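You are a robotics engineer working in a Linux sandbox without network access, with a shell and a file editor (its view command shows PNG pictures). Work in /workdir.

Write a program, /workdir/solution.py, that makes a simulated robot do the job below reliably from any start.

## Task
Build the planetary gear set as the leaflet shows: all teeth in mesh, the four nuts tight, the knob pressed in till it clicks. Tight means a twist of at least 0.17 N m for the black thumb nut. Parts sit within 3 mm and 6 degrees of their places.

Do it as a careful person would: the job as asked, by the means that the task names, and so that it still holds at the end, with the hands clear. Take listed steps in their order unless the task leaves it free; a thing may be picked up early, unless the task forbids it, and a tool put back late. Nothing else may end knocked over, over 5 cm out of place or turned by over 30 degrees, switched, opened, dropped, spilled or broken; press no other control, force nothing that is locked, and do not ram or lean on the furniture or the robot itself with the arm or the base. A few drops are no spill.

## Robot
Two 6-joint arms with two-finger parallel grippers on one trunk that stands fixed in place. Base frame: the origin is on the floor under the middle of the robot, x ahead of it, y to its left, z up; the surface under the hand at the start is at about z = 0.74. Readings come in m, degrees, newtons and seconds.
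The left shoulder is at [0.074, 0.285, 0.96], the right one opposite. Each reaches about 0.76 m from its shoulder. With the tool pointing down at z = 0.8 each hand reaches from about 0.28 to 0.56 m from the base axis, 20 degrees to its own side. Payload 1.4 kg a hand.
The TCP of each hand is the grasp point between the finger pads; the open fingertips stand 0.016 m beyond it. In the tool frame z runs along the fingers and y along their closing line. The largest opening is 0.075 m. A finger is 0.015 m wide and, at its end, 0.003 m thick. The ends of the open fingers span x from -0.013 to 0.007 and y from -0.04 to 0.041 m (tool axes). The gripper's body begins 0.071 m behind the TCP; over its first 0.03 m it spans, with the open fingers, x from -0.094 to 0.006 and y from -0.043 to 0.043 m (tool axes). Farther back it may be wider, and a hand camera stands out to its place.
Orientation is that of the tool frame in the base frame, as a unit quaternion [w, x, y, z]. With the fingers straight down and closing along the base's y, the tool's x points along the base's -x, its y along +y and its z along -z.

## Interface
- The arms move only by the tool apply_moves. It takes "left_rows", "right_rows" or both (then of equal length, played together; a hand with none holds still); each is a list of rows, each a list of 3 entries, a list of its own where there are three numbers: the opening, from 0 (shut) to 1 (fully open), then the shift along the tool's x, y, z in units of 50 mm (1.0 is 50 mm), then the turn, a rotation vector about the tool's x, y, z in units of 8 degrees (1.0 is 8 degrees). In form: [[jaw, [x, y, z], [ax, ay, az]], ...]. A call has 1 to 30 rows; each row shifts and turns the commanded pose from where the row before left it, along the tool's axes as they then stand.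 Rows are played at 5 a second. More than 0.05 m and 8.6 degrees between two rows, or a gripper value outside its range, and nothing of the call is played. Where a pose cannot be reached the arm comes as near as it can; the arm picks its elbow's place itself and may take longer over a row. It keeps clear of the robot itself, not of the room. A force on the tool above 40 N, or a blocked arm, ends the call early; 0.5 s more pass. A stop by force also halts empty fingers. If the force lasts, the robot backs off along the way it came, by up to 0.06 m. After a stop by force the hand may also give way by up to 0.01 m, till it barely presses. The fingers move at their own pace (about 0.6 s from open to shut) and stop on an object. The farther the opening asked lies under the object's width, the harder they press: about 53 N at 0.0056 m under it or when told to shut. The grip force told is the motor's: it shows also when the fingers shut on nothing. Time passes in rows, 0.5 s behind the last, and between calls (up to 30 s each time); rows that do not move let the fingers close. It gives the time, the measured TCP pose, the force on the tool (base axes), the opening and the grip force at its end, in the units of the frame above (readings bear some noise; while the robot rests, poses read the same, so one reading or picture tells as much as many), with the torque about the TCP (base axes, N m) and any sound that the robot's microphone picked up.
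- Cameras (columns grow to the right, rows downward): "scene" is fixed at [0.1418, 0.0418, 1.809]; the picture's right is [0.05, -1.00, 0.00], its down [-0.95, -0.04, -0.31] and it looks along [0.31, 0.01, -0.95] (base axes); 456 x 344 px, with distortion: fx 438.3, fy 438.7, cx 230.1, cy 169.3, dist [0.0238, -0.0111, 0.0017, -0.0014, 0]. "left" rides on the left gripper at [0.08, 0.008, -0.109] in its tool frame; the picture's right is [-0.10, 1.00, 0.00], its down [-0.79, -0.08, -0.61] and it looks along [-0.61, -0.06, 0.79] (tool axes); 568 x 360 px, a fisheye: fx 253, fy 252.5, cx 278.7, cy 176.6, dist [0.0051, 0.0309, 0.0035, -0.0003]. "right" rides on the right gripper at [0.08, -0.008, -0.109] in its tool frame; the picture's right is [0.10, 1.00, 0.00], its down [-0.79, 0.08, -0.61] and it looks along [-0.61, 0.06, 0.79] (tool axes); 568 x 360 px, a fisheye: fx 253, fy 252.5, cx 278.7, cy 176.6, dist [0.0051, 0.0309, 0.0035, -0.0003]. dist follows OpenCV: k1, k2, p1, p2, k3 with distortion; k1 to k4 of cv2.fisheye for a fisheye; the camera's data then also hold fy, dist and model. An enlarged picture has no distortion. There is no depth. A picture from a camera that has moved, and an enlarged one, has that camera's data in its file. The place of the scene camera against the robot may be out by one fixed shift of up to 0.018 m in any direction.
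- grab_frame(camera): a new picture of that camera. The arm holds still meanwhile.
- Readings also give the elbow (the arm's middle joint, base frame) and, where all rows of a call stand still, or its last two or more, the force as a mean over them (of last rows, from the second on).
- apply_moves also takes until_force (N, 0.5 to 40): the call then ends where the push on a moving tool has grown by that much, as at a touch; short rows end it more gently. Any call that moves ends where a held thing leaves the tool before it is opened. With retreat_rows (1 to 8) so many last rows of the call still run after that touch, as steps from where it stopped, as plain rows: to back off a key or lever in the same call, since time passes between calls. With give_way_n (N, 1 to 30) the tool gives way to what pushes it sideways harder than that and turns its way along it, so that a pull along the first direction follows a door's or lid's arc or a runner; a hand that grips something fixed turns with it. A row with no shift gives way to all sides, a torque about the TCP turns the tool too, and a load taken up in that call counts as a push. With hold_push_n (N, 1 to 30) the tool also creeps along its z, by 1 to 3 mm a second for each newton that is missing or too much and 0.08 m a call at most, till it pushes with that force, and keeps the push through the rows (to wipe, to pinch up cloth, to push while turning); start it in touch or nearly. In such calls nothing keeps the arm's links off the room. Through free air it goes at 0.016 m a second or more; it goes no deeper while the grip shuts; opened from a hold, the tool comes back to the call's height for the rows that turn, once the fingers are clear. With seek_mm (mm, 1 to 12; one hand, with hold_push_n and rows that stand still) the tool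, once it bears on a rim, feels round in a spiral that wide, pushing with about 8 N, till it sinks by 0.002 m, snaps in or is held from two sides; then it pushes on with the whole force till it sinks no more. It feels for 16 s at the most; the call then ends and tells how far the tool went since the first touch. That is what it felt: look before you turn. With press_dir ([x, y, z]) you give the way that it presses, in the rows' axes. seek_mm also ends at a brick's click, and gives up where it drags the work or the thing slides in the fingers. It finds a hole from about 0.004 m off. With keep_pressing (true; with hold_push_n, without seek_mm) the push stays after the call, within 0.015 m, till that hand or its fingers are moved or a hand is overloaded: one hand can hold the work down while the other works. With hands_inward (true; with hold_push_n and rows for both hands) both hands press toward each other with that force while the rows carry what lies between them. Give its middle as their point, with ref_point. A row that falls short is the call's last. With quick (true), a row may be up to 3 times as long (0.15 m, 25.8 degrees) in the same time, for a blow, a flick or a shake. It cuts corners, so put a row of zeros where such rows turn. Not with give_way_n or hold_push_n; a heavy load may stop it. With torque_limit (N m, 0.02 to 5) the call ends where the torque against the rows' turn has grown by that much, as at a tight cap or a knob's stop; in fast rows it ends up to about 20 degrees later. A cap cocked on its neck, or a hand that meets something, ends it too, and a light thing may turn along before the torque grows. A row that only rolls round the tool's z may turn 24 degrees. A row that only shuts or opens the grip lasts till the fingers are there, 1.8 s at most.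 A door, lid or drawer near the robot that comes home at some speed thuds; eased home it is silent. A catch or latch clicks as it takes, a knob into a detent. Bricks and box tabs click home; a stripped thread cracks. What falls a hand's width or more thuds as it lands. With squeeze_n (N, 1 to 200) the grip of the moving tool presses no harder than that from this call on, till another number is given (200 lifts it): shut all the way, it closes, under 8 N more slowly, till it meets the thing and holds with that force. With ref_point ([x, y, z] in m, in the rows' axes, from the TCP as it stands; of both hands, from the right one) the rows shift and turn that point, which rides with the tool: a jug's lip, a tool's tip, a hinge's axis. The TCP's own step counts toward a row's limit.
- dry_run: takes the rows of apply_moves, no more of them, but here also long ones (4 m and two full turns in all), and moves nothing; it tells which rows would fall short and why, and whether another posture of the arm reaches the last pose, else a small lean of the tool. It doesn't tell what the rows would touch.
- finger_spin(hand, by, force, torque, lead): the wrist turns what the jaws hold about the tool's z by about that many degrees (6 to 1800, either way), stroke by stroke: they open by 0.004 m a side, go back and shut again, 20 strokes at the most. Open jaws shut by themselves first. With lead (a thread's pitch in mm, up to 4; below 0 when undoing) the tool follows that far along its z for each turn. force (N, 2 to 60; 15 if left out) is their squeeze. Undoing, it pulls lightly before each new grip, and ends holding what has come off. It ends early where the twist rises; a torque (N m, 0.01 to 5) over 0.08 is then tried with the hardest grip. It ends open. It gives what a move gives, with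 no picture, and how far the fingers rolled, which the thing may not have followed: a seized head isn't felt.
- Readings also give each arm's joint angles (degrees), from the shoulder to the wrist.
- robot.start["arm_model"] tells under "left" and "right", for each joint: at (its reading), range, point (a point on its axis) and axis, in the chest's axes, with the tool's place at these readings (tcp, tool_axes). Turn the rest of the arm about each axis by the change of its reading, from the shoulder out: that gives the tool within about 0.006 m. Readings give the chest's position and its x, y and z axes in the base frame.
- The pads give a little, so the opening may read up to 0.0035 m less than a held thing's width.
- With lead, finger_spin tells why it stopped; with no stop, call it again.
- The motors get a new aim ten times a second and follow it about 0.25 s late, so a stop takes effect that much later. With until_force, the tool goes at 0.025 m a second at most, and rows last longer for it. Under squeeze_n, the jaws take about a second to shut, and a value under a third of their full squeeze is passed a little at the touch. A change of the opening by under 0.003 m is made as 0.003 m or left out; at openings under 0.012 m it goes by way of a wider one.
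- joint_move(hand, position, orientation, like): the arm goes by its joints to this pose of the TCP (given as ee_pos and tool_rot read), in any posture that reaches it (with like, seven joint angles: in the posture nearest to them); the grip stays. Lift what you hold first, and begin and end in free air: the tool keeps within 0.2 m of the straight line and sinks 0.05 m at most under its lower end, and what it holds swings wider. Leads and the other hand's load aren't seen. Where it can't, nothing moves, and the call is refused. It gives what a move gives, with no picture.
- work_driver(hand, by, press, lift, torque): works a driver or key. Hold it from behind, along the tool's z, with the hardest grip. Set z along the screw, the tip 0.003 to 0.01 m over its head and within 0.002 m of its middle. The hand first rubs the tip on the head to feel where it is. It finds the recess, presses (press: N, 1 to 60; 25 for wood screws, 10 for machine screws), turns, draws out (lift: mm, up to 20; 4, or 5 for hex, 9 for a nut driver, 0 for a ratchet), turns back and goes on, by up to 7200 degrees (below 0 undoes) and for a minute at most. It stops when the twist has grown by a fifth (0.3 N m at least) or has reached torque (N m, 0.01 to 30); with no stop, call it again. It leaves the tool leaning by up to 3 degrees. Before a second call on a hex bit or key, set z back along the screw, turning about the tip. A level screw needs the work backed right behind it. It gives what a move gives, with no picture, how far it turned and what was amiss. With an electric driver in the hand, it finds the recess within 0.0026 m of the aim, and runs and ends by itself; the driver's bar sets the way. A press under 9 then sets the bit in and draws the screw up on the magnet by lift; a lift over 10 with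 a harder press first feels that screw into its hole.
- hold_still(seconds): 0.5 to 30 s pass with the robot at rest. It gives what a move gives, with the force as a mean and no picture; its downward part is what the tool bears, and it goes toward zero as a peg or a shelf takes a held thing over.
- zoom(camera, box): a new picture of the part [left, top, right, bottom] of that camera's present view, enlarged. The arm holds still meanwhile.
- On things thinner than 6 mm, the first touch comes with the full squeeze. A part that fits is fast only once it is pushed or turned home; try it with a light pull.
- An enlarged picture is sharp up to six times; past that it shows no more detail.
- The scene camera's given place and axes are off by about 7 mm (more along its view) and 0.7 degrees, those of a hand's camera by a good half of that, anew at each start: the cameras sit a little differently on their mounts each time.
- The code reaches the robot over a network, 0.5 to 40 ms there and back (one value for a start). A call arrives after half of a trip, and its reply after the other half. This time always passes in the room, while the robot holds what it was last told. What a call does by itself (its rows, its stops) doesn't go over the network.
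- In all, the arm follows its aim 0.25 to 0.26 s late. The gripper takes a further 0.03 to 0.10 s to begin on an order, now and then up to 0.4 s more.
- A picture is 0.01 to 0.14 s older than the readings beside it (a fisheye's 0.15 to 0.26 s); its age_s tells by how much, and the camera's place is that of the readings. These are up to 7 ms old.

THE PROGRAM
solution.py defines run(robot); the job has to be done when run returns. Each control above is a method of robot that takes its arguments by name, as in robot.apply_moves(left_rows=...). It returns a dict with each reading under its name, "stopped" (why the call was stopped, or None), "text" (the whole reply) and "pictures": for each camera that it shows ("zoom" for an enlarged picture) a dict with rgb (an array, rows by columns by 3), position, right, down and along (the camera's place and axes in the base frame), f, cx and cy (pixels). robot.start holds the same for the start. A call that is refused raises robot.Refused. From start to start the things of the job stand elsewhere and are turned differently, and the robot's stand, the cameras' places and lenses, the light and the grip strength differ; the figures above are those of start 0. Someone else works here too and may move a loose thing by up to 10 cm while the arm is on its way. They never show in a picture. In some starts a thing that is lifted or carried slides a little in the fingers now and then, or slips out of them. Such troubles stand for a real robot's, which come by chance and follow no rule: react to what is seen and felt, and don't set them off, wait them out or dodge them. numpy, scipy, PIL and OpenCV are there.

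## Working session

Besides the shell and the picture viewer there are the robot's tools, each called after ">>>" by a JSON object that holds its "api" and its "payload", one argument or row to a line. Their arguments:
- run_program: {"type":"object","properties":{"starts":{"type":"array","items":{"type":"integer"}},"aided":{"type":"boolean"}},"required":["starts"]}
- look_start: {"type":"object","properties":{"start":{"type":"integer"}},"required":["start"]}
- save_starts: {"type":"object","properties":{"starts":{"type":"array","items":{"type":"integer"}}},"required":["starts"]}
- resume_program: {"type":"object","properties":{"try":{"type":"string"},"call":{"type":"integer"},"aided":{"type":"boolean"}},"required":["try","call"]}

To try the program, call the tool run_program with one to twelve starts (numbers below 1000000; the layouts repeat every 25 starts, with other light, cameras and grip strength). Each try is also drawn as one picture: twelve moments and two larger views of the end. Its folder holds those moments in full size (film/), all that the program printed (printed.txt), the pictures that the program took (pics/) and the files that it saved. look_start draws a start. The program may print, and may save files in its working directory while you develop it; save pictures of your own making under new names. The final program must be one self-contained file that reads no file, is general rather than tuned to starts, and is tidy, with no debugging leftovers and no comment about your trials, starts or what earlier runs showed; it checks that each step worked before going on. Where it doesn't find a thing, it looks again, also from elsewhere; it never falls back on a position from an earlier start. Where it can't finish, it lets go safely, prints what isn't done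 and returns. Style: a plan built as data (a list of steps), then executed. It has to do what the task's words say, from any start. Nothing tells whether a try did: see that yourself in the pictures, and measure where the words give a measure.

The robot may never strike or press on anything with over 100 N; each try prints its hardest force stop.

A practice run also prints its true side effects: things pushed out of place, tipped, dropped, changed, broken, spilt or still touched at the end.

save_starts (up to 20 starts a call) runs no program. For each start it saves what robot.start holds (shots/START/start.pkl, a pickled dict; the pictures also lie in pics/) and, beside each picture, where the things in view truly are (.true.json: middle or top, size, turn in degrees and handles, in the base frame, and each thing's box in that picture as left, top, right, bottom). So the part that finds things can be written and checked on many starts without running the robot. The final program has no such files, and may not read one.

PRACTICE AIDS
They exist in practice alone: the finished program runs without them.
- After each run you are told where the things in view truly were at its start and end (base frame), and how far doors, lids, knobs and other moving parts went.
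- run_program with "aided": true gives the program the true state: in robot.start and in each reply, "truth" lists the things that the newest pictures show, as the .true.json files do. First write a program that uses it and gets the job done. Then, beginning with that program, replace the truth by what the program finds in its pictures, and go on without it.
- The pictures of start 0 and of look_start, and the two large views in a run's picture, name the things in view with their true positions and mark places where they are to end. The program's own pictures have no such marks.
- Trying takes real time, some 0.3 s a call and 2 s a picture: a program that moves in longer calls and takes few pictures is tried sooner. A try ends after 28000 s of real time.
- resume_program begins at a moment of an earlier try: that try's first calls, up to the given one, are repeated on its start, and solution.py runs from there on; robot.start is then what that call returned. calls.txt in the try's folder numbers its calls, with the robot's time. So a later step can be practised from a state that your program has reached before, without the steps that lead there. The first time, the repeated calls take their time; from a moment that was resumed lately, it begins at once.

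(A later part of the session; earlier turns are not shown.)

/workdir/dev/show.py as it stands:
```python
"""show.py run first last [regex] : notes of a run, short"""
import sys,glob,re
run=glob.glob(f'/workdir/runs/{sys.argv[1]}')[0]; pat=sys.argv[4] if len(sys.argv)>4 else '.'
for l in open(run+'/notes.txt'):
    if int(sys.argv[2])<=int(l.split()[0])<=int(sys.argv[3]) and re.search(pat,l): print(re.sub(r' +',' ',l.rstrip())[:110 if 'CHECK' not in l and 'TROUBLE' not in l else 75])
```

>>> {"api": "run_program", "payload": {
  "starts": [26,30,35,41,44,45,42,46,37,33,31,34],
  "aided": true
}}

```text
start 26: the program ran to its end; ended at 4105 s after 2123 calls; force stops 0; side effects: none; picture: runs/033_start26/film.png
truly, at the start (base frame, m): gear base middle [0.525, 0.148, 0.769], turned 57.0 degrees; ring gear middle [0.503, 0.563, 0.754], turned 79.0 degrees; sun gear middle [0.456, 0.337, 0.758], turned 1.0 degrees; cross bridge middle [0.507, 0.42, 0.751], turned -9.0 degrees; brass bushing middle [0.475, -0.085, 0.759], turned -56.0 degrees; planet gear middle [0.596, -0.013, 0.757], turned -91.0 degrees; brass bushing middle [0.505, 0.019, 0.759], turned 21.0 degrees; planet gear middle [0.527, -0.085, 0.758], turned 100.0 degrees; brass bushing middle [0.523, -0.037, 0.759], turned -113.0 degrees; planet gear middle [0.533, -0.226, 0.758], turned 22.0 degrees; brass bushing middle [0.547, -0.278, 0.753], turned 10.0 degrees; planet gear middle [0.441, -0.21, 0.758], turned -137.0 degrees; black thumb nut middle [0.597, -0.23, 0.75], turned 156.0 degrees; black thumb nut middle [0.449, -0.05, 0.753], turned 93.0 degrees; black thumb nut middle [0.418, -0.279, 0.75], turned -159.0 degrees; black thumb nut middle [0.459, -0.144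, 0.753], turned 96.0 degrees
truly, at the end (base frame, m): gear base middle [0.304, 0.046, 0.769], turned 25.0 degrees; ring gear middle [0.304, 0.046, 0.762], turned -43.0 degrees; sun gear middle [0.304, 0.046, 0.766], turned -11.0 degrees; cross bridge middle [0.303, 0.046, 0.785], turned -65.0 degrees; planet gear middle [0.291, 0.012, 0.766], turned -74.0 degrees; planet gear middle [0.316, 0.08, 0.766], turned -134.0 degrees; planet gear middle [0.27, 0.058, 0.766], turned 15.0 degrees; planet gear middle [0.337, 0.034, 0.766], turned -104.0 degrees; black thumb nut middle [0.292, 0.012, 0.797], turned -127.0 degrees; black thumb nut middle [0.338, 0.034, 0.797], turned 117.0 degrees; black thumb nut middle [0.27, 0.058, 0.797], turned 87.0 degrees; black thumb nut middle [0.316, 0.08, 0.797], turned 104.0 degrees; drive knob middle [0.296, 0.05, 0.803], turned -95.0 degrees; orange t-shirt middle [0.511, -0.422, 0.776], its own corners (two of the hem, then the upper outer ends) [[0.516, -0.502, 0.745], [0.507, -0.429, 0.745], [0.609, -0.373, 0.745], [0.434, -0.477, 0.745]], the middle of its top edge [0.533, -0.338, 0.749], 21% lying open; ring gear board middle [0.495, 0.421, 0.748], turned -89.0 degrees; laundry bin middle [0.52, -0.425, 0.782], turned 0.0 degrees
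Trying again, as the hand did not get to the planet.
Trying again, as the knob is not in its place.
Trying again, as no knob was found.
Trying again, as no knob was found.
Trying again, as no knob was found.
Trying again, as no knob was found.
Trying again, as no knob was found.
Trying again, as no knob was found.
Trying again, as no knob was found.
Trying again, as no knob was found.
Trying again, as no knob was found.
left ['knob']
calls 2124 wall 6345 cpu 1029

start 30: the program ran to its end; ended at 1900 s after 911 calls; force stops 0; side effects: none; picture: runs/033_start30/film.png
truly, at the start (base frame, m): gear base middle [0.5, 0.0, 0.769], turned -90.0 degrees; ring gear middle [0.52, 0.386, 0.754], turned -69.0 degrees; sun gear middle [0.449, 0.131, 0.758], turned -129.0 degrees; cross bridge middle [0.535, 0.2, 0.751], turned -92.0 degrees; brass bushing middle [0.481, -0.221, 0.759], turned 21.0 degrees; planet gear middle [0.582, -0.126, 0.758], turned -138.0 degrees; brass bushing middle [0.428, -0.136, 0.759], turned -77.0 degrees; planet gear middle [0.578, -0.19, 0.758], turned 175.0 degrees; brass bushing middle [0.516, -0.098, 0.746], turned 178.0 degrees; planet gear middle [0.555, -0.306, 0.758], turned -68.0 degrees; brass bushing middle [0.489, -0.256, 0.759], turned 35.0 degrees; planet gear middle [0.547, -0.405, 0.758], turned 55.0 degrees; black thumb nut middle [0.441, -0.231, 0.753], turned 111.0 degrees; black thumb nut middle [0.488, -0.439, 0.751], turned -166.0 degrees; black thumb nut middle [0.443, -0.332, 0.753], turned -5.0 degrees; black thumb nut middle [0.406, -0.429, 0.748], turned -171.0 degrees
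truly, at the end (base frame, m): gear base middle [0.288, -0.01, 0.769], turned -140.0 degrees; ring gear middle [0.287, -0.011, 0.762], turned -126.0 degrees; sun gear middle [0.288, -0.011, 0.766], turned 176.0 degrees; cross bridge middle [0.287, -0.011, 0.785], turned -140.0 degrees; planet gear middle [0.323, -0.014, 0.766], turned 159.0 degrees; planet gear middle [0.284, -0.046, 0.766], turned -142.0 degrees; planet gear middle [0.291, 0.025, 0.766], turned 69.0 degrees; planet gear middle [0.252, -0.007, 0.766], turned 38.0 degrees; black thumb nut middle [0.291, 0.025, 0.797], turned 167.0 degrees; black thumb nut middle [0.285, -0.046, 0.797], turned 106.0 degrees; black thumb nut middle [0.252, -0.007, 0.797], turned 66.0 degrees; black thumb nut middle [0.324, -0.013, 0.797], turned 179.0 degrees; drive knob middle [0.288, -0.011, 0.796], turned -137.0 degrees; ring gear board middle [0.496, 0.277, 0.748], turned -92.0 degrees; planet gear board middle [0.494, -0.276, 0.747], turned -89.0 degrees; orange t-shirt middle [0.511, -0.572, 0.776], its own corners (two of the hem, then the upper outer ends) [[0.516, -0.651, 0.745], [0.507, -0.579, 0.745], [0.609, -0.522, 0.745], [0.434, -0.627, 0.745]], the middle of its top edge [0.534, -0.488, 0.749], 21% lying open
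left []
calls 912 wall 3875 cpu 175

start 35: the program ran to its end; ended at 1843 s after 958 calls; force stops 0; side effects: none; picture: runs/033_start35/film.png
truly, at the start (base frame, m): gear base middle [0.585, 0.05, 0.769], turned -90.0 degrees; ring gear middle [0.542, 0.428, 0.754], turned 11.0 degrees; sun gear middle [0.499, 0.201, 0.758], turned 73.0 degrees; cross bridge middle [0.595, 0.253, 0.751], turned -100.0 degrees; brass bushing middle [0.57, -0.128, 0.759], turned 26.0 degrees; planet gear middle [0.602, -0.066, 0.757], turned 148.0 degrees; brass bushing middle [0.512, -0.244, 0.759], turned 145.0 degrees; planet gear middle [0.624, -0.201, 0.758], turned -94.0 degrees; brass bushing middle [0.481, -0.232, 0.759], turned -73.0 degrees; planet gear middle [0.493, -0.137, 0.758], turned -139.0 degrees; brass bushing middle [0.532, -0.087, 0.759], turned 87.0 degrees; planet gear middle [0.645, -0.373, 0.756], turned 82.0 degrees; black thumb nut middle [0.473, -0.298, 0.753], turned -118.0 degrees; black thumb nut middle [0.488, -0.05, 0.751], turned 171.0 degrees; black thumb nut middle [0.538, -0.292, 0.753], turned 81.0 degrees; black thumb nut middle [0.511, -0.377, 0.75], turned 117.0 degrees
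truly, at the end (base frame, m): gear base middle [0.307, 0.007, 0.769], turned -125.0 degrees; ring gear middle [0.307, 0.008, 0.762], turned -51.0 degrees; sun gear middle [0.307, 0.008, 0.766], turned 11.0 degrees; cross bridge middle [0.306, 0.008, 0.785], turned 145.0 degrees; planet gear middle [0.301, 0.043, 0.766], turned -128.0 degrees; planet gear middle [0.271, 0.002, 0.766], turned 172.0 degrees; planet gear middle [0.343, 0.014, 0.766], turned -96.0 degrees; planet gear middle [0.313, -0.027, 0.766], turned 144.0 degrees; black thumb nut middle [0.342, 0.013, 0.797], turned -57.0 degrees; black thumb nut middle [0.301, 0.043, 0.797], turned -143.0 degrees; black thumb nut middle [0.313, -0.028, 0.797], turned 158.0 degrees; black thumb nut middle [0.271, 0.001, 0.797], turned 144.0 degrees; drive knob middle [0.389, 0.328, 0.768], turned 82.0 degrees; orange t-shirt middle [0.561, -0.528, 0.776], its own corners (two of the hem, then the upper outer ends) [[0.564, -0.607, 0.745], [0.557, -0.535, 0.745], [0.66, -0.481, 0.745], [0.483, -0.582, 0.745]], the middle of its top edge [0.585, -0.444, 0.749], 20% lying open; ring gear board middle [0.567, 0.334, 0.748], turned -100.0 degrees; laundry bin middle [0.57, -0.531, 0.782], turned -1.0 degrees
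Trying again, as the hand did not get to the planet.
Trying again, as the planet was not gripped.
Trying again, as the knob has left the fingers.
Trying again, as the knob cannot be got at.
Trying again, as the knob cannot be got at.
Trying again, as the knob cannot be got at.
Trying again, as the knob cannot be got at.
Trying again, as the knob cannot be got at.
Trying again, as the knob cannot be got at.
Trying again, as the knob cannot be got at.
Trying again, as the knob cannot be got at.
Trying again, as the knob cannot be got at.
left ['knob']
calls 959 wall 3749 cpu 216

start 41: the program ran to its end; ended at 3735 s after 1673 calls; force stops 0; side effects: none; picture: runs/033_start41/film.png
truly, at the start (base frame, m): gear base middle [0.506, 0.158, 0.769], turned -101.0 degrees; ring gear middle [0.548, 0.496, 0.754], turned 95.0 degrees; sun gear middle [0.443, 0.351, 0.758], turned 70.0 degrees; cross bridge middle [0.537, 0.345, 0.751], turned -90.0 degrees; brass bushing middle [0.499, -0.03, 0.759], turned -114.0 degrees; planet gear middle [0.561, 0.019, 0.758], turned -62.0 degrees; brass bushing middle [0.461, -0.125, 0.759], turned 39.0 degrees; planet gear middle [0.547, -0.084, 0.758], turned -79.0 degrees; brass bushing middle [0.496, -0.071, 0.759], turned 156.0 degrees; planet gear middle [0.523, -0.21, 0.758], turned 1.0 degrees; brass bushing middle [0.601, -0.255, 0.746], turned 90.0 degrees; planet gear middle [0.465, 0.029, 0.758], turned -95.0 degrees; black thumb nut middle [0.457, -0.033, 0.753], turned -90.0 degrees; black thumb nut middle [0.413, 0.037, 0.75], turned -106.0 degrees; black thumb nut middle [0.518, -0.153, 0.753], turned -150.0 degrees; black thumb nut middle [0.424, -0.228, 0.753], turned -90.0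 degrees
truly, at the end (base frame, m): gear base middle [0.304, 0.057, 0.769], turned -154.0 degrees; ring gear middle [0.304, 0.057, 0.762], turned 49.0 degrees; sun gear middle [0.304, 0.057, 0.766], turned 53.0 degrees; cross bridge middle [0.304, 0.058, 0.785], turned -153.0 degrees; planet gear middle [0.293, 0.023, 0.766], turned -45.0 degrees; planet gear middle [0.27, 0.068, 0.766], turned -43.0 degrees; planet gear middle [0.315, 0.091, 0.766], turned 77.0 degrees; planet gear middle [0.338, 0.046, 0.766], turned -43.0 degrees; black thumb nut middle [0.316, 0.091, 0.797], turned -52.0 degrees; black thumb nut middle [0.338, 0.046, 0.797], turned -93.0 degrees; black thumb nut middle [0.27, 0.069, 0.797], turned -34.0 degrees; black thumb nut middle [0.293, 0.023, 0.797], turned 118.0 degrees; drive knob middle [0.304, 0.057, 0.796], turned 152.0 degrees; ring gear board middle [0.495, 0.419, 0.748], turned -90.0 degrees; orange t-shirt middle [0.511, -0.422, 0.776], its own corners (two of the hem, then the upper outer ends) [[0.516, -0.501, 0.745], [0.507, -0.429, 0.745], [0.609, -0.372, 0.745], [0.434, -0.477, 0.745]], the middle of its top edge [0.534, -0.338, 0.749], 21% lying open; laundry bin middle [0.52, -0.425, 0.782], turned 0.0 degrees
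Trying again, as the bushing is not where it was.
Trying again, as the nut has left the fingers.
Trying again, as the nut does not go in.
Trying again, as the nut does not go in.
Trying again, as the nut does not go in.
Trying again, as the nut does not go in.
Trying again, as the nut does not go in.
Trying again, as the nut does not go in.
Trying again, as the nut has left the fingers.
Trying again, as the hand did not get to the knob.
Trying again, as the knob has left the fingers.
left []
calls 1674 wall 6377 cpu 425

start 44: the program ran to its end; ended at 1737 s after 866 calls; force stops 0; side effects: none; picture: runs/033_start44/film.png
truly, at the start (base frame, m): gear base middle [0.481, 0.01, 0.769], turned -94.0 degrees; ring gear middle [0.552, 0.418, 0.753], turned -92.0 degrees; sun gear middle [0.424, 0.185, 0.758], turned -94.0 degrees; cross bridge middle [0.508, 0.226, 0.751], turned -166.0 degrees; brass bushing middle [0.472, -0.339, 0.759], turned -125.0 degrees; planet gear middle [0.451, -0.249, 0.758], turned 77.0 degrees; brass bushing middle [0.402, -0.112, 0.753], turned 13.0 degrees; planet gear middle [0.579, -0.228, 0.758], turned 76.0 degrees; brass bushing middle [0.495, -0.134, 0.759], turned 37.0 degrees; planet gear middle [0.584, -0.312, 0.758], turned -76.0 degrees; brass bushing middle [0.459, -0.44, 0.746], turned -2.0 degrees; planet gear middle [0.595, -0.399, 0.757], turned 31.0 degrees; black thumb nut middle [0.428, -0.19, 0.753], turned 129.0 degrees; black thumb nut middle [0.509, -0.252, 0.753], turned -86.0 degrees; black thumb nut middle [0.433, -0.306, 0.753], turned -90.0 degrees; black thumb nut middle [0.51, -0.308, 0.753], turned 112.0 degrees
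truly, at the end (base frame, m): gear base middle [0.291, 0.022, 0.769], turned -82.0 degrees; ring gear middle [0.291, 0.022, 0.762], turned 148.0 degrees; sun gear middle [0.291, 0.023, 0.766], turned -113.0 degrees; cross bridge middle [0.29, 0.022, 0.785], turned -172.0 degrees; planet gear middle [0.313, 0.051, 0.766], turned 142.0 degrees; brass bushing middle [0.313, 0.051, 0.767], turned 63.0 degrees; planet gear middle [0.27, -0.006, 0.766], turned 144.0 degrees; brass bushing middle [0.32, 0.001, 0.767], turned 90.0 degrees; planet gear middle [0.263, 0.044, 0.766], turned 24.0 degrees; planet gear middle [0.32, 0.0, 0.766], turned 143.0 degrees; black thumb nut middle [0.313, 0.051, 0.797], turned 172.0 degrees; black thumb nut middle [0.269, -0.006, 0.797], turned -34.0 degrees; black thumb nut middle [0.262, 0.044, 0.797], turned -28.0 degrees; black thumb nut middle [0.32, 0.001, 0.797], turned 172.0 degrees; drive knob middle [0.291, 0.023, 0.796], turned -140.0 degrees; ring gear board middle [0.483, 0.288, 0.748], turned -94.0 degrees
Trying again, as the planet is not in its place.
Trying again, as the planet is not in its place.
left []
calls 867 wall 3540 cpu 176

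start 45: the program ran to its end; ended at 2142 s after 918 calls; force stops 0; side effects: none; picture: runs/033_start45/film.png
truly, at the start (base frame, m): gear base middle [0.523, 0.09, 0.769], turned -88.0 degrees; ring gear middle [0.472, 0.508, 0.754], turned -122.0 degrees; sun gear middle [0.404, 0.225, 0.756], turned 128.0 degrees; cross bridge middle [0.55, 0.337, 0.751], turned 168.0 degrees; brass bushing middle [0.535, -0.09, 0.759], turned -119.0 degrees; planet gear middle [0.595, -0.054, 0.757], turned -3.0 degrees; brass bushing middle [0.495, -0.022, 0.759], turned 54.0 degrees; planet gear middle [0.548, -0.218, 0.758], turned 8.0 degrees; brass bushing middle [0.544, -0.174, 0.759], turned -41.0 degrees; planet gear middle [0.439, -0.226, 0.758], turned 70.0 degrees; brass bushing middle [0.448, -0.281, 0.759], turned -127.0 degrees; planet gear middle [0.533, -0.285, 0.758], turned -47.0 degrees; black thumb nut middle [0.452, -0.044, 0.753], turned -155.0 degrees; black thumb nut middle [0.467, -0.154, 0.753], turned 71.0 degrees; black thumb nut middle [0.467, -0.092, 0.753], turned -77.0 degrees; black thumb nut middle [0.421, -0.345, 0.751], turned 1.0 degrees
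truly, at the end (base frame, m): gear base middle [0.312, 0.009, 0.769], turned -154.0 degrees; ring gear middle [0.311, 0.009, 0.762], turned 154.0 degrees; sun gear middle [0.312, 0.008, 0.766], turned 30.0 degrees; cross bridge middle [0.312, 0.01, 0.785], turned 116.0 degrees; planet gear middle [0.299, -0.025, 0.766], turned -25.0 degrees; planet gear middle [0.278, 0.021, 0.766], turned 36.0 degrees; planet gear middle [0.345, -0.003, 0.766], turned 96.0 degrees; planet gear middle [0.324, 0.042, 0.766], turned 36.0 degrees; black thumb nut middle [0.346, -0.003, 0.797], turned -109.0 degrees; black thumb nut middle [0.278, 0.021, 0.797], turned 120.0 degrees; black thumb nut middle [0.324, 0.043, 0.797], turned -33.0 degrees; black thumb nut middle [0.354, -0.334, 0.752], turned 12.0 degrees; drive knob middle [0.427, 0.317, 0.758], turned -25.0 degrees; ring gear board middle [0.504, 0.367, 0.748], turned -89.0 degrees; orange t-shirt middle [0.511, -0.473, 0.776], its own corners (two of the hem, then the upper outer ends) [[0.516, -0.552, 0.745], [0.508, -0.48, 0.745], [0.609, -0.423, 0.745], [0.435, -0.528, 0.745]], the middle of its top edge [0.534, -0.389, 0.749], 20% lying open; laundry bin middle [0.521, -0.476, 0.782], turned 0.0 degrees
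Trying again, as the hand did not get to the nut.
Trying again, as no nut was found.
Trying again, as the nut cannot be got at.
Trying again, as the nut cannot be got at.
Trying again, as the nut cannot be got at.
Trying again, as the nut cannot be got at.
Trying again, as the nut cannot be got at.
Trying again, as the nut cannot be got at.
Trying again, as the nut cannot be got at.
Trying again, as the nut cannot be got at.
left ['nut', 'knob']
calls 919 wall 3808 cpu 596

start 42: the program ran to its end; ended at 1992 s after 991 calls; force stops 0; side effects: none; picture: runs/033_start42/film.png
truly, at the start (base frame, m): gear base middle [0.512, 0.099, 0.769], turned -78.0 degrees; ring gear middle [0.427, 0.482, 0.754], turned 106.0 degrees; sun gear middle [0.591, 0.456, 0.757], turned 154.0 degrees; cross bridge middle [0.537, 0.313, 0.751], turned -88.0 degrees; brass bushing middle [0.461, -0.243, 0.759], turned -107.0 degrees; planet gear middle [0.543, -0.056, 0.758], turned -50.0 degrees; brass bushing middle [0.474, -0.131, 0.759], turned -159.0 degrees; planet gear middle [0.555, -0.134, 0.758], turned -79.0 degrees; brass bushing middle [0.493, -0.097, 0.759], turned 76.0 degrees; planet gear middle [0.514, -0.229, 0.758], turned 79.0 degrees; brass bushing middle [0.532, -0.344, 0.746], turned 0.0 degrees; planet gear middle [0.595, -0.321, 0.756], turned -13.0 degrees; black thumb nut middle [0.451, -0.025, 0.753], turned 119.0 degrees; black thumb nut middle [0.433, -0.134, 0.753], turned -90.0 degrees; black thumb nut middle [0.495, -0.329, 0.748], turned 143.0 degrees; black thumb nut middle [0.567, -0.263, 0.753], turned -147.0 degrees
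truly, at the end (base frame, m): gear base middle [0.285, 0.005, 0.769], turned -27.0 degrees; ring gear middle [0.285, 0.006, 0.762], turned 63.0 degrees; sun gear middle [0.285, 0.005, 0.766], turned 6.0 degrees; cross bridge middle [0.285, 0.005, 0.785], turned 153.0 degrees; planet gear middle [0.251, -0.006, 0.766], turned 45.0 degrees; planet gear middle [0.296, -0.029, 0.766], turned 106.0 degrees; planet gear middle [0.274, 0.04, 0.767], turned 167.0 degrees; planet gear middle [0.319, 0.017, 0.766], turned 18.0 degrees; black thumb nut middle [0.251, -0.006, 0.797], turned 153.0 degrees; black thumb nut middle [0.274, 0.04, 0.797], turned -33.0 degrees; black thumb nut middle [0.296, -0.029, 0.797], turned 112.0 degrees; black thumb nut middle [0.319, 0.017, 0.797], turned -84.0 degrees; drive knob middle [0.617, 0.315, 0.752], turned -140.0 degrees; ring gear board middle [0.492, 0.386, 0.748], turned -88.0 degrees; orange t-shirt middle [0.521, -0.484, 0.775], its own corners (two of the hem, then the upper outer ends) [[0.527, -0.563, 0.745], [0.518, -0.491, 0.745], [0.618, -0.432, 0.745], [0.445, -0.54, 0.745]], the middle of its top edge [0.543, -0.399, 0.749], 21% lying open; laundry bin middle [0.53, -0.487, 0.782], turned 1.0 degrees
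Trying again, as the knob cannot be got at.
Trying again, as the knob cannot be got at.
Trying again, as the knob cannot be got at.
Trying again, as the knob cannot be got at.
Trying again, as the knob cannot be got at.
Trying again, as the knob cannot be got at.
Trying again, as the knob cannot be got at.
Trying again, as the knob cannot be got at.
Trying again, as the knob cannot be got at.
Trying again, as the knob cannot be got at.
left ['knob']
calls 992 wall 4133 cpu 236

start 46: the program ran to its end; ended at 2763 s after 1281 calls; force stops 0; side effects: none; picture: runs/033_start46/film.png
truly, at the start (base frame, m): gear base middle [0.523, 0.118, 0.769], turned -92.0 degrees; ring gear middle [0.554, 0.48, 0.754], turned 173.0 degrees; sun gear middle [0.419, 0.239, 0.758], turned -52.0 degrees; cross bridge middle [0.537, 0.295, 0.751], turned -90.0 degrees; brass bushing middle [0.506, -0.317, 0.759], turned -89.0 degrees; planet gear middle [0.58, -0.01, 0.756], turned -164.0 degrees; brass bushing middle [0.46, -0.021, 0.759], turned 146.0 degrees; planet gear middle [0.495, -0.089, 0.758], turned 72.0 degrees; brass bushing middle [0.49, -0.014, 0.753], turned -145.0 degrees; planet gear middle [0.6, -0.207, 0.756], turned 38.0 degrees; brass bushing middle [0.428, -0.188, 0.759], turned -175.0 degrees; planet gear middle [0.593, -0.319, 0.756], turned -54.0 degrees; black thumb nut middle [0.563, -0.139, 0.753], turned 83.0 degrees; black thumb nut middle [0.437, -0.33, 0.75], turned -6.0 degrees; black thumb nut middle [0.535, -0.179, 0.753], turned 167.0 degrees; black thumb nut middle [0.447, -0.149, 0.753], turned -24.0 degrees
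truly, at the end (base frame, m): gear base middle [0.288, 0.012, 0.769], turned -123.0 degrees; ring gear middle [0.288, 0.012, 0.762], turned 166.0 degrees; sun gear middle [0.288, 0.012, 0.766], turned -123.0 degrees; cross bridge middle [0.288, 0.012, 0.785], turned -124.0 degrees; planet gear middle [0.281, 0.047, 0.766], turned -139.0 degrees; planet gear middle [0.323, 0.019, 0.766], turned 131.0 degrees; planet gear middle [0.295, -0.023, 0.766], turned 40.0 degrees; planet gear middle [0.253, 0.005, 0.766], turned 40.0 degrees; black thumb nut middle [0.253, 0.005, 0.797], turned -22.0 degrees; black thumb nut middle [0.281, 0.047, 0.797], turned -71.0 degrees; black thumb nut middle [0.323, 0.019, 0.797], turned 12.0 degrees; drive knob middle [0.325, 0.355, 0.752], turned 47.0 degrees; orange t-shirt middle [0.511, -0.475, 0.776], its own corners (two of the hem, then the upper outer ends) [[0.516, -0.554, 0.745], [0.507, -0.482, 0.745], [0.609, -0.425, 0.745], [0.434, -0.53, 0.745]], the middle of its top edge [0.533, -0.391, 0.749], 20% lying open; ring gear board middle [0.495, 0.37, 0.748], turned -90.0 degrees; laundry bin middle [0.52, -0.478, 0.782], turned 0.0 degrees; planet gear board middle [0.497, -0.171, 0.747], turned -90.0 degrees
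Trying again, as the nut is not where it was.
Trying again, as the nut was not gripped.
Trying again, as the nut is not where it was.
Trying again, as no nut was found.
Trying again, as the nut was not gripped.
Trying again, as the nut is not where it was.
Trying again, as the nut cannot be got at.
Trying again, as the nut cannot be got at.
Trying again, as the nut cannot be got at.
Trying again, as the nut cannot be got at.
Trying again, as the nut cannot be got at.
Trying again, as the nut cannot be got at.
left ['nut', 'knob']
calls 1282 wall 4405 cpu 814

start 37: the program ran to its end; ended at 1841 s after 870 calls; force stops 0; side effects: none; picture: runs/033_start37/film.png
truly, at the start (base frame, m): gear base middle [0.54, 0.113, 0.769], turned -6.0 degrees; ring gear middle [0.548, 0.491, 0.754], turned 119.0 degrees; sun gear middle [0.403, 0.279, 0.756], turned 179.0 degrees; cross bridge middle [0.573, 0.338, 0.751], turned 143.0 degrees; brass bushing middle [0.456, -0.172, 0.759], turned -21.0 degrees; planet gear middle [0.601, -0.059, 0.756], turned 37.0 degrees; brass bushing middle [0.465, -0.046, 0.759], turned 9.0 degrees; planet gear middle [0.536, -0.126, 0.758], turned -76.0 degrees; brass bushing middle [0.543, -0.013, 0.753], turned -163.0 degrees; planet gear middle [0.555, -0.206, 0.758], turned -68.0 degrees; brass bushing middle [0.473, -0.203, 0.759], turned -45.0 degrees; planet gear middle [0.535, -0.272, 0.758], turned 0.0 degrees; black thumb nut middle [0.484, -0.314, 0.753], turned -58.0 degrees; black thumb nut middle [0.566, -0.327, 0.75], turned 112.0 degrees; black thumb nut middle [0.483, -0.099, 0.753], turned -166.0 degrees; black thumb nut middle [0.422, -0.23, 0.753], turned -87.0 degrees
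truly, at the end (base frame, m): gear base middle [0.294, 0.012, 0.769], turned -26.0 degrees; ring gear middle [0.293, 0.012, 0.762], turned 27.0 degrees; sun gear middle [0.293, 0.012, 0.766], turned 115.0 degrees; cross bridge middle [0.293, 0.012, 0.785], turned 64.0 degrees; planet gear middle [0.305, -0.022, 0.766], turned 57.0 degrees; planet gear middle [0.281, 0.046, 0.766], turned -62.0 degrees; planet gear middle [0.26, 0.0, 0.766], turned -62.0 degrees; planet gear middle [0.327, 0.024, 0.766], turned 58.0 degrees; black thumb nut middle [0.282, 0.046, 0.797], turned 5.0 degrees; black thumb nut middle [0.305, -0.022, 0.797], turned 80.0 degrees; black thumb nut middle [0.26, 0.0, 0.797], turned -115.0 degrees; black thumb nut middle [0.328, 0.023, 0.797], turned -43.0 degrees; drive knob middle [0.293, 0.012, 0.796], turned 107.0 degrees; orange t-shirt middle [0.511, -0.474, 0.776], its own corners (two of the hem, then the upper outer ends) [[0.516, -0.553, 0.745], [0.507, -0.481, 0.745], [0.609, -0.424, 0.745], [0.434, -0.529, 0.745]], the middle of its top edge [0.533, -0.39, 0.749], 20% lying open; laundry bin middle [0.52, -0.477, 0.782], turned 0.0 degrees; ring gear board middle [0.509, 0.37, 0.748], turned -89.0 degrees
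left []
calls 871 wall 3753 cpu 229

start 33: the program ran to its end; ended at 1796 s after 868 calls; force stops 0; side effects: none; picture: runs/033_start33/film.png
truly, at the start (base frame, m): gear base middle [0.54, 0.116, 0.769], turned -89.0 degrees; ring gear middle [0.426, 0.434, 0.754], turned -61.0 degrees; sun gear middle [0.415, 0.267, 0.758], turned -40.0 degrees; cross bridge middle [0.548, 0.296, 0.751], turned -88.0 degrees; brass bushing middle [0.438, -0.316, 0.759], turned 42.0 degrees; planet gear middle [0.572, -0.015, 0.757], turned -162.0 degrees; brass bushing middle [0.508, -0.053, 0.759], turned -72.0 degrees; planet gear middle [0.555, -0.134, 0.758], turned -79.0 degrees; brass bushing middle [0.473, -0.132, 0.759], turned -114.0 degrees; planet gear middle [0.519, -0.204, 0.758], turned 146.0 degrees; brass bushing middle [0.481, -0.1, 0.759], turned -58.0 degrees; planet gear middle [0.53, -0.281, 0.758], turned 42.0 degrees; black thumb nut middle [0.542, -0.08, 0.753], turned 91.0 degrees; black thumb nut middle [0.424, -0.013, 0.75], turned -153.0 degrees; black thumb nut middle [0.422, -0.21, 0.753], turned 33.0 degrees; black thumb nut middle [0.583, -0.198, 0.753], turned 127.0 degrees
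truly, at the end (base frame, m): gear base middle [0.31, -0.007, 0.769], turned -131.0 degrees; ring gear middle [0.31, -0.007, 0.762], turned -124.0 degrees; sun gear middle [0.31, -0.007, 0.766], turned -123.0 degrees; cross bridge middle [0.309, -0.006, 0.785], turned 139.0 degrees; planet gear middle [0.312, -0.042, 0.766], turned 115.0 degrees; brass bushing middle [0.274, -0.009, 0.767], turned -28.0 degrees; planet gear middle [0.274, -0.009, 0.766], turned -5.0 degrees; planet gear middle [0.345, -0.005, 0.766], turned 145.0 degrees; brass bushing middle [0.307, 0.029, 0.767], turned -9.0 degrees; planet gear middle [0.307, 0.029, 0.766], turned 114.0 degrees; black thumb nut middle [0.274, -0.009, 0.797], turned -160.0 degrees; black thumb nut middle [0.346, -0.005, 0.797], turned 159.0 degrees; black thumb nut middle [0.307, 0.029, 0.797], turned 83.0 degrees; black thumb nut middle [0.312, -0.043, 0.797], turned -103.0 degrees; drive knob middle [0.31, -0.007, 0.796], turned -97.0 degrees; ring gear board middle [0.503, 0.369, 0.748], turned -88.0 degrees
Trying again, as the base is not where it was.
Trying again, as the planet is not where it was.
left []
calls 869 wall 3564 cpu 257

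start 31: the program ran to its end; ended at 1844 s after 876 calls; force stops 0; side effects: none; picture: runs/033_start31/film.png
truly, at the start (base frame, m): gear base middle [0.528, 0.113, 0.769], turned -87.0 degrees; ring gear middle [0.463, 0.461, 0.754], turned 55.0 degrees; sun gear middle [0.41, 0.225, 0.758], turned 93.0 degrees; cross bridge middle [0.537, 0.295, 0.751], turned -90.0 degrees; brass bushing middle [0.434, -0.25, 0.759], turned -75.0 degrees; planet gear middle [0.563, -0.023, 0.758], turned 96.0 degrees; brass bushing middle [0.489, -0.244, 0.759], turned 75.0 degrees; planet gear middle [0.421, -0.294, 0.758], turned -176.0 degrees; brass bushing middle [0.534, -0.309, 0.759], turned -95.0 degrees; planet gear middle [0.555, -0.206, 0.758], turned -68.0 degrees; brass bushing middle [0.476, -0.329, 0.753], turned 150.0 degrees; planet gear middle [0.587, -0.311, 0.758], turned -113.0 degrees; black thumb nut middle [0.433, -0.062, 0.753], turned -90.0 degrees; black thumb nut middle [0.437, -0.156, 0.753], turned 70.0 degrees; black thumb nut middle [0.44, -0.011, 0.75], turned 4.0 degrees; black thumb nut middle [0.495, -0.119, 0.753], turned 52.0 degrees
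truly, at the end (base frame, m): gear base middle [0.304, 0.003, 0.769], turned -91.0 degrees; ring gear middle [0.304, 0.002, 0.762], turned -42.0 degrees; sun gear middle [0.304, 0.003, 0.766], turned 63.0 degrees; cross bridge middle [0.304, 0.003, 0.785], turned -91.0 degrees; planet gear middle [0.329, -0.023, 0.766], turned -49.0 degrees; planet gear middle [0.329, 0.028, 0.766], turned -140.0 degrees; planet gear middle [0.279, 0.028, 0.766], turned 11.0 degrees; planet gear middle [0.279, -0.022, 0.766], turned -108.0 degrees; black thumb nut middle [0.33, 0.028, 0.797], turned -68.0 degrees; black thumb nut middle [0.279, 0.029, 0.797], turned 123.0 degrees; black thumb nut middle [0.278, -0.022, 0.797], turned 59.0 degrees; black thumb nut middle [0.329, -0.023, 0.797], turned 85.0 degrees; drive knob middle [0.304, 0.003, 0.796], turned 77.0 degrees; orange t-shirt middle [0.511, -0.477, 0.776], its own corners (two of the hem, then the upper outer ends) [[0.516, -0.556, 0.745], [0.507, -0.484, 0.745], [0.609, -0.427, 0.745], [0.434, -0.533, 0.745]], the middle of its top edge [0.533, -0.393, 0.749], 20% lying open; laundry bin middle [0.52, -0.48, 0.782], turned 0.0 degrees; ring gear board middle [0.495, 0.368, 0.748], turned -90.0 degrees
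Trying again, as the ring is not where it was.
Trying again, as the planet is not where it was.
left []
calls 877 wall 3779 cpu 237

start 34: the program ran to its end; ended at 2313 s after 1036 calls; force stops 0; side effects: none; picture: runs/033_start34/film.png
truly, at the start (base frame, m): gear base middle [0.495, 0.123, 0.769], turned -90.0 degrees; ring gear middle [0.571, 0.453, 0.754], turned -7.0 degrees; sun gear middle [0.446, 0.245, 0.758], turned 99.0 degrees; cross bridge middle [0.545, 0.304, 0.751], turned -86.0 degrees; brass bushing middle [0.499, -0.173, 0.759], turned 128.0 degrees; planet gear middle [0.561, -0.014, 0.757], turned 46.0 degrees; brass bushing middle [0.486, -0.105, 0.759], turned 126.0 degrees; planet gear middle [0.568, -0.081, 0.758], turned 86.0 degrees; brass bushing middle [0.408, -0.329, 0.753], turned 90.0 degrees; planet gear middle [0.555, -0.206, 0.758], turned -68.0 degrees; brass bushing middle [0.482, -0.308, 0.759], turned 14.0 degrees; planet gear middle [0.555, -0.278, 0.758], turned -57.0 degrees; black thumb nut middle [0.485, -0.035, 0.753], turned 98.0 degrees; black thumb nut middle [0.446, -0.105, 0.753], turned 95.0 degrees; black thumb nut middle [0.452, -0.225, 0.753], turned 104.0 degrees; black thumb nut middle [0.433, -0.278, 0.753], turned -90.0 degrees
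truly, at the end (base frame, m): gear base middle [0.319, 0.03, 0.769], turned -145.0 degrees; ring gear middle [0.32, 0.03, 0.762], turned -114.0 degrees; sun gear middle [0.319, 0.03, 0.766], turned 97.0 degrees; cross bridge middle [0.319, 0.031, 0.785], turned -145.0 degrees; planet gear middle [0.284, 0.036, 0.766], turned -100.0 degrees; planet gear middle [0.314, -0.005, 0.766], turned 170.0 degrees; planet gear middle [0.325, 0.065, 0.766], turned 19.0 degrees; planet gear middle [0.355, 0.025, 0.766], turned -100.0 degrees; black thumb nut middle [0.313, -0.005, 0.797], turned 91.0 degrees; black thumb nut middle [0.325, 0.066, 0.797], turned 134.0 degrees; black thumb nut middle [0.284, 0.036, 0.797], turned 161.0 degrees; black thumb nut middle [0.355, 0.024, 0.797], turned -29.0 degrees; drive knob middle [0.319, 0.03, 0.796], turned 43.0 degrees; orange t-shirt middle [0.512, -0.473, 0.776], its own corners (two of the hem, then the upper outer ends) [[0.517, -0.552, 0.745], [0.508, -0.48, 0.745], [0.61, -0.424, 0.745], [0.435, -0.528, 0.745]], the middle of its top edge [0.535, -0.389, 0.749], 20% lying open; laundry bin middle [0.521, -0.476, 0.782], turned 0.0 degrees; ring gear board middle [0.498, 0.378, 0.748], turned -87.0 degrees
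Trying again, as the bushing is not where it was.
Trying again, as the planet is not in its place.
Trying again, as the planet is not where it was.
Trying again, as the sun is not where it was.
Trying again, as the bridge could not be lined up.
left []
calls 1037 wall 4862 cpu 256
```

```bash
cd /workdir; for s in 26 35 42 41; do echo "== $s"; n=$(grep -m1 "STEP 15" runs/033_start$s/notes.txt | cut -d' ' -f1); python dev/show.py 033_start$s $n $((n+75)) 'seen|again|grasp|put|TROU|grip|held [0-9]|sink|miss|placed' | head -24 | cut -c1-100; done
```

```text
== 26
859 placed 0.67 [-0.4 -0.3 1.7 -0.1 0.5 26.3]
864 seen knob 0.85 tilt 73.54 [333.2 388.1 751.8] moved [0.4 0.3 0.3]
864 grasp knob left fit lean 43.54 in part 30.00 roll 0.00 open 49.50
866 again knob 0.88 [-1.5 -1.4 1.4 0.2 0.2 0.5]
870 grip [-1.3 -1.3 -0.9 0.1 0.3 -0.3] width 31.50
875 held 0.66 [-0.9 0.3 0.0 0.4 1.2 2.5]
876 miss [1.3 -2.4 -3.6 -1.8 -0.2 0.0]
880 miss [-0.1 1.8 -0.8 0.5 -0.0 -0.0]
883 miss [-0.8 0.3 0.2 -0.0 -0.1 -0.0]
884 sink 45.50 turn 0 at 41.87 [2.2 -0.8 -0.3 -0.1 0.1] [0.2 0.4 1.5]
885 sink 35 turn 0 at 41.38 [2.6 -1.3 -0.4 -0.2 0.1] [-2.5 3.2 12.4]
886 sink 35 turn 0 at 41.76 [2.1 -1.1 -0.4 -0.1 0.1] [0.4 -1.2 0.7]
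887 sink 35 turn -5 at 41.77 [1.9 -0.6 -0.2 -0.5 -4.9] [0.1 -0.1 0.6]
888 sink 35 turn 5 at 41.63 [2.0 -1.1 -0.5 -0.1 4.9] [-0.7 0.2 2.6]
889 sink 35 turn -5 at 41.61 [1.3 -0.5 -0.4 -0.7 -4.6] [0.6 -0.7 3.7]
890 sink 35 turn 5 at 41.50 [1.6 -0.6 -0.9 -0.5 4.5] [-0.7 0.0 3.5]
896 placed 0.10 [-0.3 -0.3 -8.3 -0.8 0.8 13.2]
900 placed 0.05 [0.1 0.1 -3.5 0.0 -0.2 -3.6]
903 placed 0.05 [-0.2 -0.4 22.7 -1.1 0.3 17.5]
906 placed 0.07 [-0.6 -0.8 5.8 -1.3 0.9 -2.9]
906 TROUBLE the knob is not in its place ri(0,0,z14) su(0,0,z14) br(1,0,z40
912 placed 0.05 [-0.2 -0.1 4.2 -0.3 0.5 2.3]
915 placed 0.04 [0.1 -0.6 22.1 -1.5 -0.4 7.8]
918 placed 0.07 [-0.3 -0.7 5.5 -1.2 0.5 8.2]
== 35
870 placed 0.80 [1.1 -0.5 1.5 0.1 0.4 21.7]
876 seen knob 0.86 tilt 72.37 [423.8 349.2 751.2] moved [-0.1 0.3 -0.1]
876 grasp knob left fit lean 34.87 in part 37.50 roll 0.00 open 49.50
878 again knob 0.67 [-0.5 0.1 -0.3 -0.3 0.7 0.3]
880 grip [0.7 0.3 -0.0 -0.1 0.2 0.1] width 31.80
883 TROUBLE the knob has left the fingers ri(0,-1,z14) su(0,-1,z14) br(1,-1
893 placed 0.07 [0.7 -0.3 -0.8 -0.8 -1.6 11.2]
896 placed 0.05 [-0.1 -0.5 16.2 -0.9 -0.1 18.6]
899 placed 0.07 [0.4 1.0 5.9 1.5 -1.2 16.5]
902 seen knob 0.17 tilt 127.19 [395.9 325.6 770.4] moved [-26.7 -16.1 -0.8]
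905 seen knob 0.15 tilt 76.29 [397.4 341.4 755.6] moved [-25.2 -0.3 -15.6]
908 seen knob 0.77 tilt 179.35 [381.3 328.7 766.9] moved [0.7 0.6 -6.3]
911 seen knob 0.82 tilt 179.29 [381.0 329.2 766.8] moved [-0.3 0.6 -0.1]
911 TROUBLE the knob cannot be got at ri(0,-1,z14) su(0,-1,z14) br(1,-1,z40
916 seen knob 0.81 tilt 179.26 [381.2 329.7 767.0] moved [0.2 0.4 0.2]
916 TROUBLE the knob cannot be got at ri(0,-1,z14) su(0,-1,z14) br(1,-1,z40
921 seen knob 0.82 tilt 179.29 [380.9 328.8 766.8] moved [-0.3 -0.8 -0.2]
921 TROUBLE the knob cannot be got at ri(0,-1,z14) su(0,-1,z14) br(1,-1,z40
927 seen knob 0.82 tilt 179.25 [380.7 329.6 767.1] moved [-0.2 0.8 0.3]
927 TROUBLE the knob cannot be got at ri(0,-1,z14) su(0,-1,z14) br(1,-1,z40
932 seen knob 0.83 tilt 179.28 [381.0 329.3 767.1] moved [0.3 -0.3 0.0]
932 TROUBLE the knob cannot be got at ri(0,-1,z14) su(0,-1,z14) br(1,-1,z40
937 seen knob 0.82 tilt 179.28 [381.1 329.1 767.1] moved [0.2 -0.2 -0.0]
937 TROUBLE the knob cannot be got at ri(0,-1,z14) su(0,-1,z14) br(1,-1,z40
== 42
884 placed 0.78 [0.2 -0.8 1.6 0.2 0.4 18.7]
889 seen knob 0.11 tilt 136.99 [488.1 632.6 774.0] moved [-11.1 13.5 0.8]
892 seen knob 0.33 tilt 30.69 [508.9 604.4 763.0] moved [9.7 -14.7 -10.2]
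896 seen knob 0.02 tilt 58.47 [599.9 368.0 760.0] moved [13.3 -23.4 -13.2]
899 seen knob 0.02 tilt 119.33 [591.5 409.6 770.9] moved [4.9 18.2 -2.3]
902 seen knob 0.33 tilt 26.96 [438.8 680.5 773.1] moved [-2.7 22.5 -0.1]
906 seen knob 0.04 tilt 3.59 [438.5 634.2 770.4] moved [-3.1 -23.8 -2.8]
909 seen knob 0.23 tilt 49.70 [449.9 680.4 763.2] moved [-15.6 -12.0 -10.0]
912 seen knob 0.06 tilt 102.16 [458.3 671.4 764.9] moved [-7.2 -21.0 -8.3]
935 seen knob 0.80 tilt 73.42 [621.9 307.2 751.5] moved [22.9 -5.7 -21.7]
936 seen knob 0.84 tilt 73.39 [621.6 307.2 751.7] moved [-0.2 0.1 0.2]
939 seen knob 0.82 tilt 73.41 [622.6 307.0 751.8] moved [1.0 -0.2 0.1]
939 TROUBLE the knob cannot be got at ri(0,-1,z14) su(0,0,z14) br(0,0,z40) 
944 seen knob 0.82 tilt 73.36 [622.4 306.9 752.0] moved [-0.2 -0.2 0.2]
944 TROUBLE the knob cannot be got at ri(0,-1,z14) su(0,0,z14) br(0,0,z40) 
949 seen knob 0.82 tilt 73.34 [622.4 306.6 752.2] moved [0.0 -0.3 0.3]
949 TROUBLE the knob cannot be got at ri(0,-1,z14) su(0,0,z14) br(0,0,z40) 
955 seen knob 0.81 tilt 73.31 [622.5 306.2 752.3] moved [0.0 -0.4 0.1]
955 TROUBLE the knob cannot be got at ri(0,-1,z14) su(0,0,z14) br(0,0,z40) 
== 41
1556 placed 0.72 [-0.2 -0.3 1.3 -0.4 0.2 -11.1]
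1561 seen knob 0.74 tilt 70.81 [395.5 603.2 754.2] moved [-0.5 0.1 0.7]
1561 grasp knob left lay lean 4.19 in part 75.00 roll 0.00 open 49.50
1563 again knob 0.78 [0.2 0.5 -1.7 0.0 -1.5 -0.5]
1567 grip [-0.6 1.4 1.8 0.2 0.1 0.2] width 31.60
1572 held 0.78 [0.6 0.6 -1.7 1.0 3.3 1.9]
1574 held 0.66 [-0.0 -0.0 0.1 0.0 0.0 -0.0]
1575 put knob [292.5 400.5 743.2] tilt 70.87 lean 7.43 [-0.2 -0.2 4.0]
1581 seen knob 0.73 tilt 73.22 [310.4 381.9 752.8] moved [0.7 1.7 0.4]
1581 grasp knob left fit lean 43.22 in part 30.00 roll 0.00 open 49.50
1583 again knob 0.85 [0.8 -1.6 1.6 -0.5 1.9 -0.1]
1590 TROUBLE the hand did not get to the knob ri(0,-1,z14) su(0,0,z14) br(0
1596 seen knob 0.74 tilt 73.42 [311.0 382.4 752.7] moved [-0.2 2.1 -1.7]
1596 grasp knob left fit lean 43.42 in part 30.00 roll 0.00 open 49.50
1598 again knob 0.85 [0.1 -2.4 1.7 1.2 -0.3 0.5]
1600 grip [-2.5 -0.7 -2.0 -0.6 0.8 0.0] width 31.40
1603 TROUBLE the knob has left the fingers ri(0,-1,z14) su(0,0,z14) br(0,-1
1613 placed 0.07 [-0.1 0.7 -2.8 1.7 0.0 10.1]
1616 placed 0.04 [-0.3 0.3 2.0 0.6 0.8 2.9]
1619 placed 0.06 [0.4 -0.2 19.3 -0.5 -0.8 16.3]
1622 seen knob 0.10 tilt 103.52 [319.3 268.8 766.2] moved [9.1 24.1 -5.0]
1625 seen knob 0.37 tilt 106.33 [324.5 273.1 765.1] moved [14.3 28.5 -6.1]
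1628 seen knob 0.73 tilt 72.89 [300.6 304.5 752.2] moved [-10.7 12.0 -21.0]
1629 seen knob 0.79 tilt 72.82 [300.5 304.4 752.4] moved [-0.1 -0.1 0.2]
```

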